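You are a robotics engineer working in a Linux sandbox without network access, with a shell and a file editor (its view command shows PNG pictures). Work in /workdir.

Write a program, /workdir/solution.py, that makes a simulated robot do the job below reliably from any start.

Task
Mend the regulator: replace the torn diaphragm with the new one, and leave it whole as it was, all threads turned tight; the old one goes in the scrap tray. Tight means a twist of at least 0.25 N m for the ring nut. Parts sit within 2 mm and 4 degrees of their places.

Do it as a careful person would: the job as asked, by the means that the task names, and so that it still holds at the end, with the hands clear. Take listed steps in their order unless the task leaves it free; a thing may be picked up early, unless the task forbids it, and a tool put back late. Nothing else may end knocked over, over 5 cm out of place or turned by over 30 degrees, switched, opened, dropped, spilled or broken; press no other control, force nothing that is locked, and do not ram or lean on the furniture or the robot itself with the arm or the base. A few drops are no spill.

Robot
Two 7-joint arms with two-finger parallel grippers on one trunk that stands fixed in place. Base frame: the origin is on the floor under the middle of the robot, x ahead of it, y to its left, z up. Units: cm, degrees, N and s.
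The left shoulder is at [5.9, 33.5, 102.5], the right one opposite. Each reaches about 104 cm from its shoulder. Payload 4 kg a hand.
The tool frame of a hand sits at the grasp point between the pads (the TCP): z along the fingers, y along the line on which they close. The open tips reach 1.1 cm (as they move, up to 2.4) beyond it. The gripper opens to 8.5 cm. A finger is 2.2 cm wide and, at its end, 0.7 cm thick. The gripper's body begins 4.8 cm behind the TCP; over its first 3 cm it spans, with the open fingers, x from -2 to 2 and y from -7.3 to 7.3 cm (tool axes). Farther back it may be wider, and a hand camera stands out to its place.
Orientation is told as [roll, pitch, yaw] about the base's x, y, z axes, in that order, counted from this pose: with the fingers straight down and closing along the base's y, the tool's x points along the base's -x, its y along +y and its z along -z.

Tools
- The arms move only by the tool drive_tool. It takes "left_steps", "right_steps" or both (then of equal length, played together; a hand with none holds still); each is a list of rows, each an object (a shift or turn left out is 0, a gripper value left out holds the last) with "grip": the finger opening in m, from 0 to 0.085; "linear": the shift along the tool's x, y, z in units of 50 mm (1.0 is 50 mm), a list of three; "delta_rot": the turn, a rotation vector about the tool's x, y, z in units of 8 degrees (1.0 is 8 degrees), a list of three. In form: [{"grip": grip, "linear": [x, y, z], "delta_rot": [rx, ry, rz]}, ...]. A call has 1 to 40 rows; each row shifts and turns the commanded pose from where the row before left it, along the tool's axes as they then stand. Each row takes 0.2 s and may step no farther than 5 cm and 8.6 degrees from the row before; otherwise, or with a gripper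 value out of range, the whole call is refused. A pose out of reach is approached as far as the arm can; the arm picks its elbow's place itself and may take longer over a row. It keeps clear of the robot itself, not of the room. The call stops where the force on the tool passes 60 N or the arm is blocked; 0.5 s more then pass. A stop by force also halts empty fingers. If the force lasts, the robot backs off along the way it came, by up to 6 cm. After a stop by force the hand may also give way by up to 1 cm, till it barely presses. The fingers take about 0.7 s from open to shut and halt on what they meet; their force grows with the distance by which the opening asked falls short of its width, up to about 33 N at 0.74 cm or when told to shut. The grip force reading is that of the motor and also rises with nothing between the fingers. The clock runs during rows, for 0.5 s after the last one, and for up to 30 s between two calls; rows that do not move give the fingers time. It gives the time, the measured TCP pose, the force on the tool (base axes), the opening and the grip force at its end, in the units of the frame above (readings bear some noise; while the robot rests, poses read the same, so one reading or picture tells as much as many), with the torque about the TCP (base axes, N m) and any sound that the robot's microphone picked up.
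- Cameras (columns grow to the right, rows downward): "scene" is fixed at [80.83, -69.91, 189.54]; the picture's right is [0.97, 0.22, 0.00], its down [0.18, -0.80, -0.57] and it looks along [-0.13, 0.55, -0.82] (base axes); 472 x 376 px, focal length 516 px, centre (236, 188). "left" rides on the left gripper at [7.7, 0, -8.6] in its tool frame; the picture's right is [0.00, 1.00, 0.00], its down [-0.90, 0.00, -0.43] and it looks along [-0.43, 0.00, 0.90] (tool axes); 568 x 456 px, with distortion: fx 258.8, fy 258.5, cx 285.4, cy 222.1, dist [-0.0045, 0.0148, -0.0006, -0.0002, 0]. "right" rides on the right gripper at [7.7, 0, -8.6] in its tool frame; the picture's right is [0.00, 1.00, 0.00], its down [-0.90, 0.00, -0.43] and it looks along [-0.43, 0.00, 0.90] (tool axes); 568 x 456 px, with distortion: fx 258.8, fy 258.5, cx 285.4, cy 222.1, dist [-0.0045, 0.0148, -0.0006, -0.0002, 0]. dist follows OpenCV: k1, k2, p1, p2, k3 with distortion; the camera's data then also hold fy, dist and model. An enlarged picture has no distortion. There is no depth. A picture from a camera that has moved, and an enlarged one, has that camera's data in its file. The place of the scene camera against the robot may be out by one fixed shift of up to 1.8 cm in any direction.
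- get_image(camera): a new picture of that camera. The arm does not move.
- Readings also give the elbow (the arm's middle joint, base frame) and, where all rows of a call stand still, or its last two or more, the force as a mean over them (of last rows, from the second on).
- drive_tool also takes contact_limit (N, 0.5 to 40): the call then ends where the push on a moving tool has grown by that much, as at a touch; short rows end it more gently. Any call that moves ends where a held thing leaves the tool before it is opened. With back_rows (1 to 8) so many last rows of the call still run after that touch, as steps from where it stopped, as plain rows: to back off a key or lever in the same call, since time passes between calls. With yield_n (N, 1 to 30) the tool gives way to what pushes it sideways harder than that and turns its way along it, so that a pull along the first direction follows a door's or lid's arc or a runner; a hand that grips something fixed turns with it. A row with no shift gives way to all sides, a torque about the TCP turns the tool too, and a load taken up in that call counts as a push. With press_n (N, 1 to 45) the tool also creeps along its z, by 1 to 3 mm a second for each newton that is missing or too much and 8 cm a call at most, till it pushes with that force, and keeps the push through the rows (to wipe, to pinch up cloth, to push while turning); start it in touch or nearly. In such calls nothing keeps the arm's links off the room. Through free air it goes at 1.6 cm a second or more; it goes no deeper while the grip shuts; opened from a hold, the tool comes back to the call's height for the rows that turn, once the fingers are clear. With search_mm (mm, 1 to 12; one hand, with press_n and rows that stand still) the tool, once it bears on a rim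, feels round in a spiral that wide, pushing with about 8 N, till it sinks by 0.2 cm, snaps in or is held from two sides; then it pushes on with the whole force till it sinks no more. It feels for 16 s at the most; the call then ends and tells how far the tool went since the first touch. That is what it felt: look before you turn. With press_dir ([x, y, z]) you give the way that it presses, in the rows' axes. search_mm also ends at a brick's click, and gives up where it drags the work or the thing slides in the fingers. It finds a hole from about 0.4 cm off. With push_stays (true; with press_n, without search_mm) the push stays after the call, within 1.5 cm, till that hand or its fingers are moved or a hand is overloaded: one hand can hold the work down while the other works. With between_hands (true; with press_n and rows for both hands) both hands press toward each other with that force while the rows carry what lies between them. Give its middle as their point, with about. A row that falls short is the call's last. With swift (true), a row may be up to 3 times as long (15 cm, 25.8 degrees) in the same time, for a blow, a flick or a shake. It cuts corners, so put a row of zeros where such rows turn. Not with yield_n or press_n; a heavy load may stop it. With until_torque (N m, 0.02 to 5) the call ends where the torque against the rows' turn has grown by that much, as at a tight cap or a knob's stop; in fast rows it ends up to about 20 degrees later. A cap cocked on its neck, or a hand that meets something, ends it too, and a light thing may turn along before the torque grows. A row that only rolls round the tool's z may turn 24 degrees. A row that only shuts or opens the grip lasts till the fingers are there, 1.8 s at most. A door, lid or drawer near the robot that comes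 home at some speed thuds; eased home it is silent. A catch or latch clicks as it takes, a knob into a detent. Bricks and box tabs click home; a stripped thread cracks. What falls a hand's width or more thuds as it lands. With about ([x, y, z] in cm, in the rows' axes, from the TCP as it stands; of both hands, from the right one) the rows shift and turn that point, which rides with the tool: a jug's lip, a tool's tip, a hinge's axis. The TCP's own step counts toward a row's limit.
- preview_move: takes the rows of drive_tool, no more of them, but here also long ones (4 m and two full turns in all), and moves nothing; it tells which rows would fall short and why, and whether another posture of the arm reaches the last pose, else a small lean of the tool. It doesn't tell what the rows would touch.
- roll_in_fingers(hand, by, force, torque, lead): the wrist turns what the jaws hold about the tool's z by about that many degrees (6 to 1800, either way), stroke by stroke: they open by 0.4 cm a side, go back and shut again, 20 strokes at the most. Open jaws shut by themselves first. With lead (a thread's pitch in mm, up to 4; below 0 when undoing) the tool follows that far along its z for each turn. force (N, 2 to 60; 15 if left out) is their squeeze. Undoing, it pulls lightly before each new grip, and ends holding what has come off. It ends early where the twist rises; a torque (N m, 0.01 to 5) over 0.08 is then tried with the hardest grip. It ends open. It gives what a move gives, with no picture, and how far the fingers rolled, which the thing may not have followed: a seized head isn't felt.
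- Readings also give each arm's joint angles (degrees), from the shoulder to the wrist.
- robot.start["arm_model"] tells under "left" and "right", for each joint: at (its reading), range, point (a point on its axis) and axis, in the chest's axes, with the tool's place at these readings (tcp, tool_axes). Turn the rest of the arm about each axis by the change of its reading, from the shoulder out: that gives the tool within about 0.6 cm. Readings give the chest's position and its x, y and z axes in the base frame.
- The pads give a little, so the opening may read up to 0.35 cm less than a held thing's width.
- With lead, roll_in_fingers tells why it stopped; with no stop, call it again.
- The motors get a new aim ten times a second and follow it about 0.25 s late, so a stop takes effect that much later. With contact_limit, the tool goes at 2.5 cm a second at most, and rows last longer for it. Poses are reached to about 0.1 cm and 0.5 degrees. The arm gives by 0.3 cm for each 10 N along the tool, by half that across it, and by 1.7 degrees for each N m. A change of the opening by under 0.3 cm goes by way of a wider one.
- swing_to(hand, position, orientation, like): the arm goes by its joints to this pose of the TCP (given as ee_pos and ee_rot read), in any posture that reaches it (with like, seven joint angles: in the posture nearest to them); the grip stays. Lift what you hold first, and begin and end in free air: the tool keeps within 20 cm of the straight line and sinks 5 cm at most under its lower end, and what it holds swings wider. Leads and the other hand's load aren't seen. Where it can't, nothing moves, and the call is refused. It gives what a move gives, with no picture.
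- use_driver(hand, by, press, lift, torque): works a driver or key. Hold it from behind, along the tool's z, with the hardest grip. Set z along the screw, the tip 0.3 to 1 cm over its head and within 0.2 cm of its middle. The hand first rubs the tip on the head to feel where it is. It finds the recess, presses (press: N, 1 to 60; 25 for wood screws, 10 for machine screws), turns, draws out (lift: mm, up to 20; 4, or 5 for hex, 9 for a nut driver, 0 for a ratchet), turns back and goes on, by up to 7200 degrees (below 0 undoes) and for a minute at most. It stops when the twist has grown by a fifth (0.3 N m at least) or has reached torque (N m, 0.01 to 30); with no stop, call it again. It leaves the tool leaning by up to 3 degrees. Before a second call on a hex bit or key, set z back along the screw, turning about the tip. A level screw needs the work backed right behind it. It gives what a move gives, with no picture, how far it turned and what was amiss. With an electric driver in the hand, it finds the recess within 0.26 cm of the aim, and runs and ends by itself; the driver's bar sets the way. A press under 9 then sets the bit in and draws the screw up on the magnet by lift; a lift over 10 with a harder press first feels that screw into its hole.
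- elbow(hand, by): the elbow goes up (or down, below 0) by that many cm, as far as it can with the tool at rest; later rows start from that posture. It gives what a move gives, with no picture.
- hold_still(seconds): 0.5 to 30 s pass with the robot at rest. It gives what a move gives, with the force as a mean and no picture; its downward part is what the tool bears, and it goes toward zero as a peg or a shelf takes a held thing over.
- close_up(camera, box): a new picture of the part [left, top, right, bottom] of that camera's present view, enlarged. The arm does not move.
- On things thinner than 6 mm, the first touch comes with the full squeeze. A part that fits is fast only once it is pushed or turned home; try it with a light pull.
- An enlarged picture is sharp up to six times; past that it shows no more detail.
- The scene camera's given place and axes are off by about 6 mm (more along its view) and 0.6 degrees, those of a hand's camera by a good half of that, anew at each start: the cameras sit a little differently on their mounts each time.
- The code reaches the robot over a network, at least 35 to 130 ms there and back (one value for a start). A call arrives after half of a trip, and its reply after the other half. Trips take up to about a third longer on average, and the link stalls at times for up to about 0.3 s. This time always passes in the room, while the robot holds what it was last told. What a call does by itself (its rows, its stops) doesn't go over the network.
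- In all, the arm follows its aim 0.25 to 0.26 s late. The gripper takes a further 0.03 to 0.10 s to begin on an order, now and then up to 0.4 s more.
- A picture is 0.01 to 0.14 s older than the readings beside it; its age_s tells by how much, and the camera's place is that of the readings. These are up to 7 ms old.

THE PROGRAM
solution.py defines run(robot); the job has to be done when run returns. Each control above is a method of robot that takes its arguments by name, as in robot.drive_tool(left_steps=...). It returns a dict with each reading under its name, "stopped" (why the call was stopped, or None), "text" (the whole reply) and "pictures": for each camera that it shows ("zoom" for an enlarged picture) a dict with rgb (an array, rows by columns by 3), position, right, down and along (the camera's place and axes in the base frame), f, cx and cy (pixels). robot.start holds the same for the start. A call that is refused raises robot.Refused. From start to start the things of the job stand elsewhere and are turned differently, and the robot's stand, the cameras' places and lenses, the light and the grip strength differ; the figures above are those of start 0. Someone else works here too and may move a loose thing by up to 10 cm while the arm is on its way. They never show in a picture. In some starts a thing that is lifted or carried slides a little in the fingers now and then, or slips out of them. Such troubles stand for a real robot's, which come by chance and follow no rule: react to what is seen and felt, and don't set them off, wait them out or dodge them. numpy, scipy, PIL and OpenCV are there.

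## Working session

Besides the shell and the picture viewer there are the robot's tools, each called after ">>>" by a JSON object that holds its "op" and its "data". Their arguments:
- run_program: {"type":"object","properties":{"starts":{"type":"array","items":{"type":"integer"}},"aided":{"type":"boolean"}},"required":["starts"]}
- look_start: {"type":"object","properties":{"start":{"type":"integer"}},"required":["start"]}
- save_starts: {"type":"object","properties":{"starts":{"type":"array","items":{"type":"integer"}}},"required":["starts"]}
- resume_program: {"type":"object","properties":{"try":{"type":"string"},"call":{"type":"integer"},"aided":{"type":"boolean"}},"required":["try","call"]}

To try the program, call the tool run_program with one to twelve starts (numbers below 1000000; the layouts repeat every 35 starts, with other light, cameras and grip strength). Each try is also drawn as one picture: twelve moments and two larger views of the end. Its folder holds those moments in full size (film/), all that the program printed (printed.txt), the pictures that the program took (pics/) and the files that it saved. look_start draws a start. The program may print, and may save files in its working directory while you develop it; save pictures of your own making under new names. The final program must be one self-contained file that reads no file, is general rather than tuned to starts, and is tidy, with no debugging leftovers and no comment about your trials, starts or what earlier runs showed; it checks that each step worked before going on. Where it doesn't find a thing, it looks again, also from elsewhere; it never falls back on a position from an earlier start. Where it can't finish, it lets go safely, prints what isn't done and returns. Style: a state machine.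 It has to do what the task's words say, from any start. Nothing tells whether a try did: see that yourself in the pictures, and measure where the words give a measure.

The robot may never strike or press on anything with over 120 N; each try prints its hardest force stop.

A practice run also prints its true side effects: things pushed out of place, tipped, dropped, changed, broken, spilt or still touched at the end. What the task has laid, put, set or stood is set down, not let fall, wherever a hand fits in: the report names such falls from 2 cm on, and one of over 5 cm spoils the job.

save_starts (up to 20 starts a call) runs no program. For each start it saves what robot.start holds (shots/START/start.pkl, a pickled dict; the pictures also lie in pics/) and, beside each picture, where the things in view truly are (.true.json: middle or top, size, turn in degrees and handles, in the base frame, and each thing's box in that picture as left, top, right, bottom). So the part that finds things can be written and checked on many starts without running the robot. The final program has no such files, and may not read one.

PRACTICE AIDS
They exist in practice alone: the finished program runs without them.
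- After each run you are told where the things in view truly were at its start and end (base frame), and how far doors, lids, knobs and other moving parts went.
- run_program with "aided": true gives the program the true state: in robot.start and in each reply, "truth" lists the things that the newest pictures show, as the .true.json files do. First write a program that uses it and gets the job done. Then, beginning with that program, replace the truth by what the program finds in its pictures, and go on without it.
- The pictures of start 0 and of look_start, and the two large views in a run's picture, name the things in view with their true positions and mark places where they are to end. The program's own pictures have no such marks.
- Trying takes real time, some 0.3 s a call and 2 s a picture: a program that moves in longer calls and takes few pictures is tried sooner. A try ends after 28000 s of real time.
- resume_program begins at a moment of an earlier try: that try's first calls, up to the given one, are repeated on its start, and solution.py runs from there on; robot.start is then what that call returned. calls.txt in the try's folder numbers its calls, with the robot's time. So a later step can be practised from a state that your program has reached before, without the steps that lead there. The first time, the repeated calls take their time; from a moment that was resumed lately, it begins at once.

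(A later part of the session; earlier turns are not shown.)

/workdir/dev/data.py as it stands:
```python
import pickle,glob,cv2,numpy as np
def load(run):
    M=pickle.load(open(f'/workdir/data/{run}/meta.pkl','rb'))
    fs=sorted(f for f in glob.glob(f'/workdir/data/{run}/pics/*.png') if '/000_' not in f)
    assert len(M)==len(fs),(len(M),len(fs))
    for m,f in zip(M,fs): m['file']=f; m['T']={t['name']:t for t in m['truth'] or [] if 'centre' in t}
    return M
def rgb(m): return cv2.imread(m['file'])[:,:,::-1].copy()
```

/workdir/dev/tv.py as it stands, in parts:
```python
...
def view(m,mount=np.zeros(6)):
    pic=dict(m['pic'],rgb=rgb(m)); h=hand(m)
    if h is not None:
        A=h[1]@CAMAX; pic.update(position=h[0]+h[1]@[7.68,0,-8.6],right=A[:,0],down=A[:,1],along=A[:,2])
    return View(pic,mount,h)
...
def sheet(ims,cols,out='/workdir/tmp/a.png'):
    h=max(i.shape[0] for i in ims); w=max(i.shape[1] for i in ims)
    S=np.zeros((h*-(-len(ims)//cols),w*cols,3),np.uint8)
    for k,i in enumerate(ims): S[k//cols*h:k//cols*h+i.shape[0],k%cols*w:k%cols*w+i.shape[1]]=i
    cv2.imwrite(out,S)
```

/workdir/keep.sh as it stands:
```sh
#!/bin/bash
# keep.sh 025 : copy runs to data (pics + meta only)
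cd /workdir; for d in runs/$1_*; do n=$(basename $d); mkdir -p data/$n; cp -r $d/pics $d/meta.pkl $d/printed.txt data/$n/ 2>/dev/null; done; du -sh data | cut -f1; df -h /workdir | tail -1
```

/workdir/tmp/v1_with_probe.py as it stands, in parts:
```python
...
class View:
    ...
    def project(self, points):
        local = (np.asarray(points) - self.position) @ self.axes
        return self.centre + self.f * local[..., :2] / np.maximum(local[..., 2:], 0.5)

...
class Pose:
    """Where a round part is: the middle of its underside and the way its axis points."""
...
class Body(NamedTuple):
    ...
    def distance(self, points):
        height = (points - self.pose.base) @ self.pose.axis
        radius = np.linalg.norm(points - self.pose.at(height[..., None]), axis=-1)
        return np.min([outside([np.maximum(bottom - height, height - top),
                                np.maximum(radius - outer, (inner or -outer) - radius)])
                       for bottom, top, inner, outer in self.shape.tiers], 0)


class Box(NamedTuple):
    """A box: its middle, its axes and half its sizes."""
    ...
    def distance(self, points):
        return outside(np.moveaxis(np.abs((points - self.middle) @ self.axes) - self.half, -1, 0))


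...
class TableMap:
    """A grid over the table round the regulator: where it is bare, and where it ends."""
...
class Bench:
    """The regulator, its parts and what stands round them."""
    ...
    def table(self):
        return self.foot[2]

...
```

>>> {"op": "run_program", "data": {"starts": [0,4,6], "aided": true}}

```text
start 0: the program ran to its end; ended at 2405 s after 1418 calls; force stops 0; side effects: reg bonnet on the floor; picture: runs/026_start0/film.png
truly, at the start (base frame, cm): diaphragm middle [64.0, 6.0, 75.1], turned -63.0 degrees; bonnet middle [57.3, -2.1, 82.3], turned -45.0 degrees; ring nut middle [57.3, -2.1, 80.2], turned -45.0 degrees; scrap tray top [74.4, -18.2, 74.4], turned -59.0 degrees; scrap tray middle [74.4, -18.2, 75.2], turned -59.0 degrees
truly, at the end (base frame, cm): diaphragm middle [64.0, 6.0, 75.1], turned -63.0 degrees; spring middle [57.3, -2.1, 81.8], turned -45.0 degrees; bonnet middle [37.7, -70.0, 1.8], turned 168.0 degrees; ring nut middle [48.5, -14.3, 74.8], turned 33.0 degrees; torn diaphragm middle [57.3, -2.1, 80.7], turned -45.0 degrees; scrap tray top [74.4, -18.2, 74.4], turned -59.0 degrees
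truly, parts that move: brown kit box inner wall turns from 90 (shut) to 0 (open) degrees: 0 at the start, 0 to 0 on the way, 0 at the end; brown kit box wall top turns from 90 (shut) to 0 (open) degrees: -0 at the start, -0 to -0 on the way, -0 at the end; brown kit box right front ear turns from 90 (shut) to 0 (open) degrees: -0 at the start, -0 to -0 on the way, -0 at the end; brown kit box front wall turns from 90 (shut) to 0 (open) degrees: -0 at the start, -0 to -0 on the way, -0 at the end; brown kit box right side turns from 90 (shut) to 0 (open) degrees: 0 at the start, 0 to 0 on the way, 0 at the end
7s
  LOCATE#365 bonnet at [ 76.67 -64.64  74.57] -> None true ([37.7, -70.0, 1.8], 100) 0.2s
SEARCH: the bonnet is nowhere to be seen
1828 SEARCH bonnet;     fit#370 bonnet 3 q 0.32 d [-0.07 -0.09 -0.09] tilt 3.1  
    fit#370 bonnet 3 q 0.30 d [-0.53  0.12 -3.16] tilt 3.0  
  LOCATE#370 bonnet at [57.27 -2.1  83.57] -> None true ([37.7, -70.0, 1.8], 100) 1.5s
  LOCATE#379 bonnet at [31.65 -2.96 74.57] -> None true ([37.7, -70.0, 1.8], 100) 1.3s
  LOCATE#388 bonnet at [ 76.78 -64.6   74.57] -> None true ([37.7, -70.0, 1.8], 100) 0.2s
SEARCH: the bonnet is nowhere to be seen
1944 SEARCH bonnet;     fit#393 bonnet 3 q 0.32 d [-0.04 -0.13 -0.01] tilt 3.7  
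    fit#393 bonnet 3 q 0.29 d [-0.33 -0.03 -3.39] tilt 5.3  
  LOCATE#393 bonnet at [57.27 -2.1  83.57] -> None true ([37.7, -70.0, 1.8], 100) 1.2s
  LOCATE#402 bonnet at [30.85 -2.21 74.57] -> None true ([37.7, -70.0, 1.8], 100) 1.1s
  LOCATE#411 bonnet at [ 76.73 -64.61  74.57] -> None true ([37.7, -70.0, 1.8], 100) 0.2s
SEARCH: the bonnet is nowhere to be seen
2056 SEARCH bonnet;     fit#416 bonnet 3 q 0.31 d [-0.07 -0.1  -0.02] tilt 3.2  
    fit#416 bonnet 3 q 0.32 d [-0.48  0.34 -3.2 ] tilt 0.7  
  LOCATE#416 bonnet at [57.27 -2.1  83.57] -> None true ([37.7, -70.0, 1.8], 100) 2.2s
  LOCATE#431 bonnet at [ 76.7  -64.61  74.57] -> None true ([37.7, -70.0, 1.8], 100) 0.3s
SEARCH: the bonnet is nowhere to be seen
2161 SEARCH bonnet;     fit#436 bonnet 3 q 0.30 d [-0.05 -0.11  0.08] tilt 2.7  
    fit#436 bonnet 3 q 0.29 d [-0.27 -0.13 -3.78] tilt 7.8  
  LOCATE#436 bonnet at [57.27 -2.1  83.57] -> None true ([37.7, -70.0, 1.8], 100) 2.1s
  LOCATE#445 bonnet at [30.76 -2.14 74.57] -> None true ([37.7, -70.0, 1.8], 100) 1.3s
  LOCATE#454 bonnet at [ 76.73 -64.57  74.57] -> None true ([37.7, -70.0, 1.8], 100) 0.2s
SEARCH: the bonnet is nowhere to be seen
2286 SEARCH bonnet;     fit#459 bonnet 3 q 0.30 d [-0.06 -0.09  0.03] tilt 3.1  
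    fit#459 bonnet 3 q 0.28 d [-0.51  0.36 -3.23] tilt 0.8  
  LOCATE#459 bonnet at [57.27 -2.1  83.57] -> None true ([37.7, -70.0, 1.8], 100) 1.8s
  LOCATE#468 bonnet at [30.97 -2.25 74.57] -> None true ([37.7, -70.0, 1.8], 100) 1.1s
  LOCATE#477 bonnet at [ 76.75 -64.69  74.57] -> None true ([37.7, -70.0, 1.8], 100) 0.2s
SEARCH: the bonnet is nowhere to be seen
2400 SEARCH bonnet; Not done: the new diaphragm is not in its place; the bonnet is not in its place; the ring nut is not in its place; the torn diaphragm is not in the scrap tray; the ring nut is not tightened
cpu 122

start 4: the program ran to its end; ended at 2035 s after 1326 calls; force stops 0; side effects: reg nut on the floor; picture: runs/026_start4/film.png
truly, at the start (base frame, cm): diaphragm middle [66.2, -6.8, 75.1], turned 107.0 degrees; bonnet middle [64.3, 4.9, 82.3], turned -45.0 degrees; ring nut middle [64.3, 4.9, 80.2], turned -45.0 degrees; scrap tray top [74.7, -15.3, 74.4], turned -42.0 degrees
truly, at the end (base frame, cm): diaphragm middle [66.2, -6.8, 75.1], turned 107.0 degrees; bonnet middle [64.4, 5.0, 82.3], turned -45.0 degrees; scrap tray top [74.7, -15.3, 74.4], turned -42.0 degrees
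truly, parts that move: brown kit box inner wall turns from 90 (shut) to 0 (open) degrees: 0 at the start, 0 to 0 on the way, 0 at the end; brown kit box front wall turns from 90 (shut) to 0 (open) degrees: -0 at the start, -0 to -0 on the way, -0 at the end; brown kit box left front ear turns from 90 (shut) to 0 (open) degrees: -0 at the start, -0 to -0 on the way, -0 at the end; brown kit box wall top turns from 90 (shut) to 0 (open) degrees: -0 at the start, -0 to -0 on the way, -0 at the end; brown kit box right front ear turns from 90 (shut) to 0 (open) degrees: -0 at the start, -0 to -0 on the way, -0 at the end; brown kit box right side turns from 90 (shut) to 0 (open) degrees: 0 at the start, 0 to 0 on the way, 0 at the end; brown kit box right back ear turns from 90 (shut) to 0 (open) degrees: 0 at the start, 0 to 0 on the way, 0 at the end; brown kit box back wall turns from 90 (shut) to 0 (open) degrees: -0 at the start, -0 to -0 on the way, -0 at the end
4.52] -> None true ([-16.9, -64.8, 2.9], 90) 0.8s
  LOCATE#370 ring nut at [44.64 16.2  74.52] -> None true ([-16.9, -64.8, 2.9], 90) 0.7s
  LOCATE#379 ring nut at [ 85.73 -58.45  74.52] -> None true ([-16.9, -64.8, 2.9], 90) 0.2s
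SEARCH: the ring nut is nowhere to be seen
1586 SEARCH ring nut;     fit#386 ring nut 3 q 0.26 d [-0.01  0.   -0.  ] tilt 4.5  
    fit#386 ring nut 3 q 0.22 d [ 0.18 -0.8  -0.39] tilt 8.8  
  LOCATE#386 ring nut at [64.36  4.96 84.52] -> None true ([-16.9, -64.8, 2.9], 90) 0.9s
  LOCATE#401 ring nut at [ 85.96 -58.62  74.52] -> None true ([-16.9, -64.8, 2.9], 90) 0.2s
SEARCH: the ring nut is nowhere to be seen
1668 SEARCH ring nut;     fit#408 ring nut 3 q 0.26 d [-0.03 -0.04  0.02] tilt 5.5  
    fit#408 ring nut 3 q 0.20 d [ 0.14 -0.77 -0.38] tilt 8.0  
  LOCATE#408 ring nut at [64.36  4.96 84.52] -> None true ([-16.9, -64.8, 2.9], 90) 0.7s
  LOCATE#417 ring nut at [45.   16.08 74.52] -> None true ([-16.9, -64.8, 2.9], 90) 0.6s
  LOCATE#426 ring nut at [ 85.87 -58.66  74.52] -> None true ([-16.9, -64.8, 2.9], 90) 0.2s
SEARCH: the ring nut is nowhere to be seen
1762 SEARCH ring nut;     fit#433 ring nut 3 q 0.22 d [-0.22  0.05  0.21] tilt 8.9  
    fit#433 ring nut 3 q 0.20 d [ 0.07 -0.61 -0.54] tilt 3.1  
  LOCATE#433 ring nut at [64.36  4.96 84.52] -> None true ([-16.9, -64.8, 2.9], 90) 0.8s
  LOCATE#442 ring nut at [45.36 16.26 74.52] -> None true ([-16.9, -64.8, 2.9], 90) 0.8s
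  LOCATE#451 ring nut at [ 85.8  -58.43  74.52] -> None true ([-16.9, -64.8, 2.9], 90) 0.2s
SEARCH: the ring nut is nowhere to be seen
1860 SEARCH ring nut;     fit#458 ring nut 3 q 0.22 d [-0.02  0.    0.04] tilt 5.0  
    fit#458 ring nut 3 q 0.21 d [ 0.11 -0.73 -0.35] tilt 6.5  
  LOCATE#458 ring nut at [64.36  4.96 84.52] -> None true ([-16.9, -64.8, 2.9], 90) 1.0s
  LOCATE#473 ring nut at [ 85.91 -58.56  74.52] -> None true ([-16.9, -64.8, 2.9], 90) 0.2s
SEARCH: the ring nut is nowhere to be seen
1943 SEARCH ring nut;     fit#480 ring nut 3 q 0.24 d [ 0.04 -0.03 -0.  ] tilt 4.7  
    fit#480 ring nut 3 q 0.24 d [-0.27  0.04  1.03] tilt 7.7  
  LOCATE#480 ring nut at [64.36  4.96 84.52] -> None true ([-16.9, -64.8, 2.9], 90) 0.9s
  LOCATE#495 ring nut at [ 85.77 -58.31  74.52] -> None true ([-16.9, -64.8, 2.9], 90) 0.2s
SEARCH: the ring nut is nowhere to be seen
2030 SEARCH ring nut; Not done: the new diaphragm is not in its place; the ring nut is not in its place; the torn diaphragm is not in the scrap tray; the ring nut is not tightened
cpu 100

start 6: the program ran to its end; ended at 241 s after 115 calls; force stops 0; side effects: none; picture: runs/026_start6/film.png
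truly, at the start (base frame, cm): diaphragm middle [67.0, -15.9, 75.1], turned -137.0 degrees; bonnet middle [64.3, 4.9, 82.3], turned -45.0 degrees; ring nut middle [64.3, 4.9, 80.2], turned -45.0 degrees; scrap tray top [84.7, -8.9, 74.4], turned -98.0 degrees
truly, at the end (base frame, cm): diaphragm middle [67.0, -15.9, 75.1], turned -137.0 degrees; bonnet middle [64.3, 4.9, 82.3], turned -45.0 degrees; ring nut middle [70.7, 11.3, 76.9], turned -115.0 degrees; scrap tray top [84.7, -8.9, 74.4], turned -98.0 degrees
d: thud']
  TESTDROP ring nut [ 4.16  4.95 13.58]
LAY_ASIDE: the ring nut is not in the fingers
137 SEARCH ring nut;     fit#18 ring nut 3 q 0.57 d [-0.09 -0.14 -0.06] tilt 169.7  
    fit#18 ring nut 3 q 0.50 d [ 0.03 -0.07 -0.2 ] tilt 10.1  
    fit#18 ring nut 3 q 0.50 d [ 0.02 -0.04 -0.2 ] tilt 10.1  
    fit#18 ring nut 3 q 0.56 d [-0.08 -0.17 -0.06] tilt 169.7  
  LOCATE#18 ring nut at [69.01  9.78 74.5 ] -> (array([68.48,  9.32, 75.29]), 'tilt 170') true ([68.5, 9.3, 75.2], 171) 2.6s
158 LAY_ASIDE ring nut;     fit#19 ring nut 1 q 0.32 d [-1.74 -0.55  0.  ] tilt 89.9  
LAY_ASIDE: the ring nut is not where it was
189 SEARCH ring nut;     fit#24 ring nut 3 q 0.55 d [0.04 0.   0.05] tilt 86.8  
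    fit#24 ring nut 3 q 0.57 d [ 0.06 -0.04  0.02] tilt 90.9  
    fit#24 ring nut 3 q 0.57 d [0.06 0.01 0.02] tilt 90.9  
    fit#24 ring nut 3 q 0.55 d [0.04 0.05 0.05] tilt 86.8  
  LOCATE#24 ring nut at [71.48 11.75 74.5 ] -> (array([70.78, 11.22, 76.76]), 'tilt 91') true ([70.7, 11.3, 76.9], 90) 2.1s
205 LAY_ASIDE ring nut; LAY_ASIDE: there is no way to move the ring nut
205 LAY_ASIDE ring nut; LAY_ASIDE: there is no way to move the ring nut
205 LAY_ASIDE ring nut; LAY_ASIDE: there is no way to move the ring nut
205 LAY_ASIDE ring nut; LAY_ASIDE: there is no way to move the ring nut
205 LAY_ASIDE ring nut; LAY_ASIDE: there is no way to move the ring nut
205 LAY_ASIDE ring nut; LAY_ASIDE: there is no way to move the ring nut
205 LAY_ASIDE ring nut; LAY_ASIDE: there is no way to move the ring nut
205 LAY_ASIDE ring nut; LAY_ASIDE: there is no way to move the ring nut
205 LAY_ASIDE ring nut; LAY_ASIDE: there is no way to move the ring nut
205 LAY_ASIDE ring nut; LAY_ASIDE: there is no way to move the ring nut
205 LAY_ASIDE ring nut; LAY_ASIDE: there is no way to move the ring nut
205 LAY_ASIDE ring nut; LAY_ASIDE: there is no way to move the ring nut
205 LAY_ASIDE ring nut; LAY_ASIDE: there is no way to move the ring nut
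205 LAY_ASIDE ring nut; LAY_ASIDE: there is no way to move the ring nut
205 LAY_ASIDE ring nut; LAY_ASIDE: there is no way to move the ring nut
205 LAY_ASIDE ring nut; LAY_ASIDE: there is no way to move the ring nut
205 LAY_ASIDE ring nut; LAY_ASIDE: there is no way to move the ring nut
205 LAY_ASIDE ring nut; LAY_ASIDE: there is no way to move the ring nut
205 LAY_ASIDE ring nut; Not done: the new diaphragm is not in its place; the ring nut is not in its place; the torn diaphragm is not in the scrap tray; the ring nut is not tightened
cpu 88
```

```bash
cd /workdir && for s in 0 4 6; do echo == $s; grep -v 'fit#' runs/026_start$s/printed.txt | cut -c1-220 | head -22; done; mkdir -p data; ./keep.sh 026
```

```text
== 0
0 SURVEY ; 33 UNSCREW ; 121 LAY_ASIDE ring nut;   TESTDROP ring nut [-3.09 -3.13 13.61]
LAY_ASIDE: the ring nut is not in the fingers
  LOCATE#16 ring nut at [57.27 -2.1  84.57] -> None true ([48.5, -14.3, 74.8], 0) 3.5s
  LOCATE#21 ring nut at [ 48.78 -14.47  74.57] -> (array([ 48.48, -14.27,  74.79]), 'tilt 1') true ([48.5, -14.3, 74.8], 0) 2.2s
168 LAY_ASIDE bonnet;   TESTDROP bonnet [-3.83 -2.71 14.75]
   ! 183.8 ['heard: thud']
LAY_ASIDE: the bonnet is not in the fingers
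  LOCATE#24 bonnet at [57.27 -2.1  83.57] -> None true ([37.7, -70.0, 1.8], 100) 1.9s
  LOCATE#43 bonnet at [32.1  -3.59 74.57] -> None true ([37.7, -70.0, 1.8], 100) 1.2s
  LOCATE#52 bonnet at [ 76.78 -64.59  74.57] -> None true ([37.7, -70.0, 1.8], 100) 0.2s
SEARCH: the bonnet is nowhere to be seen
  LOCATE#57 bonnet at [57.27 -2.1  83.57] -> None true ([37.7, -70.0, 1.8], 100) 2.1s
  LOCATE#66 bonnet at [31.54 -2.93 74.57] -> None true ([37.7, -70.0, 1.8], 100) 1.1s
  LOCATE#75 bonnet at [ 76.75 -64.54  74.57] -> None true ([37.7, -70.0, 1.8], 100) 0.2s
SEARCH: the bonnet is nowhere to be seen
  LOCATE#80 bonnet at [57.27 -2.1  83.57] -> None true ([37.7, -70.0, 1.8], 100) 2.9s
  LOCATE#89 bonnet at [31.08 -2.57 74.57] -> None true ([37.7, -70.0, 1.8], 100) 1.1s
  LOCATE#98 bonnet at [ 76.62 -64.69  74.57] -> None true ([37.7, -70.0, 1.8], 100) 0.2s
SEARCH: the bonnet is nowhere to be seen
  LOCATE#103 bonnet at [57.27 -2.1  83.57] -> None true ([37.7, -70.0, 1.8], 100) 1.5s
  LOCATE#112 bonnet at [31.47 -2.99 74.57] -> None true ([37.7, -70.0, 1.8], 100) 0.9s
  LOCATE#121 bonnet at [ 76.6  -64.71  74.57] -> None true ([37.7, -70.0, 1.8], 100) 0.2s
== 4
0 SURVEY ; 32 UNSCREW ; 122 LAY_ASIDE ring nut;   TESTDROP ring nut [-3.51 -2.76 13.69]
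   ! 127.8 ['heard: thud, thud']
LAY_ASIDE: the ring nut is not in the fingers
  LOCATE#16 ring nut at [64.36  4.96 84.52] -> None true ([-16.9, -64.8, 2.9], 90) 3.3s
  LOCATE#41 ring nut at [ 85.93 -58.55  74.52] -> None true ([-16.9, -64.8, 2.9], 90) 0.2s
SEARCH: the ring nut is nowhere to be seen
  LOCATE#48 ring nut at [64.36  4.96 84.52] -> None true ([-16.9, -64.8, 2.9], 90) 1.2s
  LOCATE#63 ring nut at [ 85.86 -58.42  74.52] -> None true ([-16.9, -64.8, 2.9], 90) 0.2s
SEARCH: the ring nut is nowhere to be seen
  LOCATE#70 ring nut at [64.36  4.96 84.52] -> None true ([-16.9, -64.8, 2.9], 90) 0.7s
  LOCATE#79 ring nut at [44.99 16.1  74.52] -> None true ([-16.9, -64.8, 2.9], 90) 0.7s
  LOCATE#88 ring nut at [ 85.77 -58.42  74.52] -> None true ([-16.9, -64.8, 2.9], 90) 0.2s
SEARCH: the ring nut is nowhere to be seen
  LOCATE#95 ring nut at [64.36  4.96 84.52] -> None true ([-16.9, -64.8, 2.9], 90) 0.9s
  LOCATE#104 ring nut at [45.36 16.1  74.52] -> None true ([-16.9, -64.8, 2.9], 90) 0.7s
  LOCATE#113 ring nut at [ 85.74 -58.4   74.52] -> None true ([-16.9, -64.8, 2.9], 90) 0.2s
SEARCH: the ring nut is nowhere to be seen
  LOCATE#120 ring nut at [64.36  4.96 84.52] -> None true ([-16.9, -64.8, 2.9], 90) 1.1s
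  LOCATE#129 ring nut at [46.15 16.39 74.52] -> None true ([-16.9, -64.8, 2.9], 90) 0.7s
  LOCATE#138 ring nut at [ 85.78 -58.42  74.52] -> None true ([-16.9, -64.8, 2.9], 90) 0.2s
SEARCH: the ring nut is nowhere to be seen
  LOCATE#145 ring nut at [64.36  4.96 84.52] -> None true ([-16.9, -64.8, 2.9], 90) 0.9s
== 6
37 UNSCREW ; 127 LAY_ASIDE ring nut;    ! 131.5 ['heard: thud']
  TESTDROP ring nut [ 4.16  4.95 13.58]
LAY_ASIDE: the ring nut is not in the fingers
  LOCATE#18 ring nut at [69.01  9.78 74.5 ] -> (array([68.48,  9.32, 75.29]), 'tilt 170') true ([68.5, 9.3, 75.2], 171) 2.6s
LAY_ASIDE: the ring nut is not where it was
  LOCATE#24 ring nut at [71.48 11.75 74.5 ] -> (array([70.78, 11.22, 76.76]), 'tilt 91') true ([70.7, 11.3, 76.9], 90) 2.1s
205 LAY_ASIDE ring nut; LAY_ASIDE: there is no way to move the ring nut
205 LAY_ASIDE ring nut; LAY_ASIDE: there is no way to move the ring nut
205 LAY_ASIDE ring nut; LAY_ASIDE: there is no way to move the ring nut
205 LAY_ASIDE ring nut; LAY_ASIDE: there is no way to move the ring nut
205 LAY_ASIDE ring nut; LAY_ASIDE: there is no way to move the ring nut
205 LAY_ASIDE ring nut; LAY_ASIDE: there is no way to move the ring nut
205 LAY_ASIDE ring nut; LAY_ASIDE: there is no way to move the ring nut
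205 LAY_ASIDE ring nut; LAY_ASIDE: there is no way to move the ring nut
205 LAY_ASIDE ring nut; LAY_ASIDE: there is no way to move the ring nut
205 LAY_ASIDE ring nut; LAY_ASIDE: there is no way to move the ring nut
205 LAY_ASIDE ring nut; LAY_ASIDE: there is no way to move the ring nut
205 LAY_ASIDE ring nut; LAY_ASIDE: there is no way to move the ring nut
205 LAY_ASIDE ring nut; LAY_ASIDE: there is no way to move the ring nut
205 LAY_ASIDE ring nut; LAY_ASIDE: there is no way to move the ring nut
205 LAY_ASIDE ring nut; LAY_ASIDE: there is no way to move the ring nut
205 LAY_ASIDE ring nut; LAY_ASIDE: there is no way to move the ring nut
467M
/dev/vda        252G  2.9G   79G   4% /
```

```bash
cd /workdir
python3 - <<'E'
import shutil,glob,os,pickle
for r,n in (('026_start0',30),('026_start4',20)):
    M=pickle.load(open(f'data/{r}/meta.pkl','rb')); fs=sorted(f for f in glob.glob(f'data/{r}/pics/*.png') if '/000_' not in f)
    print(len(M),len(fs))
    for f in fs[n:]:
        for g in glob.glob(f[:-4]+'.*'): os.remove(g)
    pickle.dump(M[:n],open(f'data/{r}/meta.pkl','wb'))
E
rm -rf runs/026_start0/pics runs/026_start4/pics
cat >> dev/tv.py <<'E'
def bench_of(m):
    b=Bench(); d=m['bench']; b.foot,b.yaw=d['foot'],d['yaw']; b.tray=d['tray'] and Box(*d['tray']); b.board=d['board'] and Box(*d['board'])
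    for p in b.parts: p.pose=d['poses'][p.name] and Pose(*d['poses'][p.name])
    b.stack=[p for n in d['stack'] for p in b.parts if p.name==n]
    return b
def survey_views(M):
    k=[i for i,m in enumerate(M) if not m['tag'].startswith('SURVEY')][0]
    return [view(m,M[k]['mount']) for m in M[:k] if m['cam']!='scene' and 'zoom' not in m['file']],bench_of(M[k])
E
cat > tmp/t7.py <<'E'
MORE=['find','bench','stray']; exec(open('/workdir/dev/tv.py').read())
ims=[]
for r in sys.argv[1:]:
    M=load(r); V,b=survey_views(M)
    tm=TableMap(V,b.foot); im=np.dstack([(tm.to_edge>0)*120,np.clip(tm.bare_radius*25,0,255),(tm.bare_radius>0)*90]).astype(np.uint8)
    im[b.board.distance(tm.points)<0]//=2
    ims.append(cv2.resize(im[::-1,::-1],None,fx=2,fy=2,interpolation=0))
    for v in V[:2]:
        o=cv2.remap(v.rgb[:,:,::-1].copy(),v.project(tm.points).astype(np.float32),None,1); ims.append(cv2.resize(o[::-1,::-1],None,fx=2,fy=2))
sheet(ims,6)
E
export OMP_NUM_THREADS=1; python3 tmp/t7.py 025_start1 026_start0 026_start4 026_start6
```

```text
479 479
499 499
```

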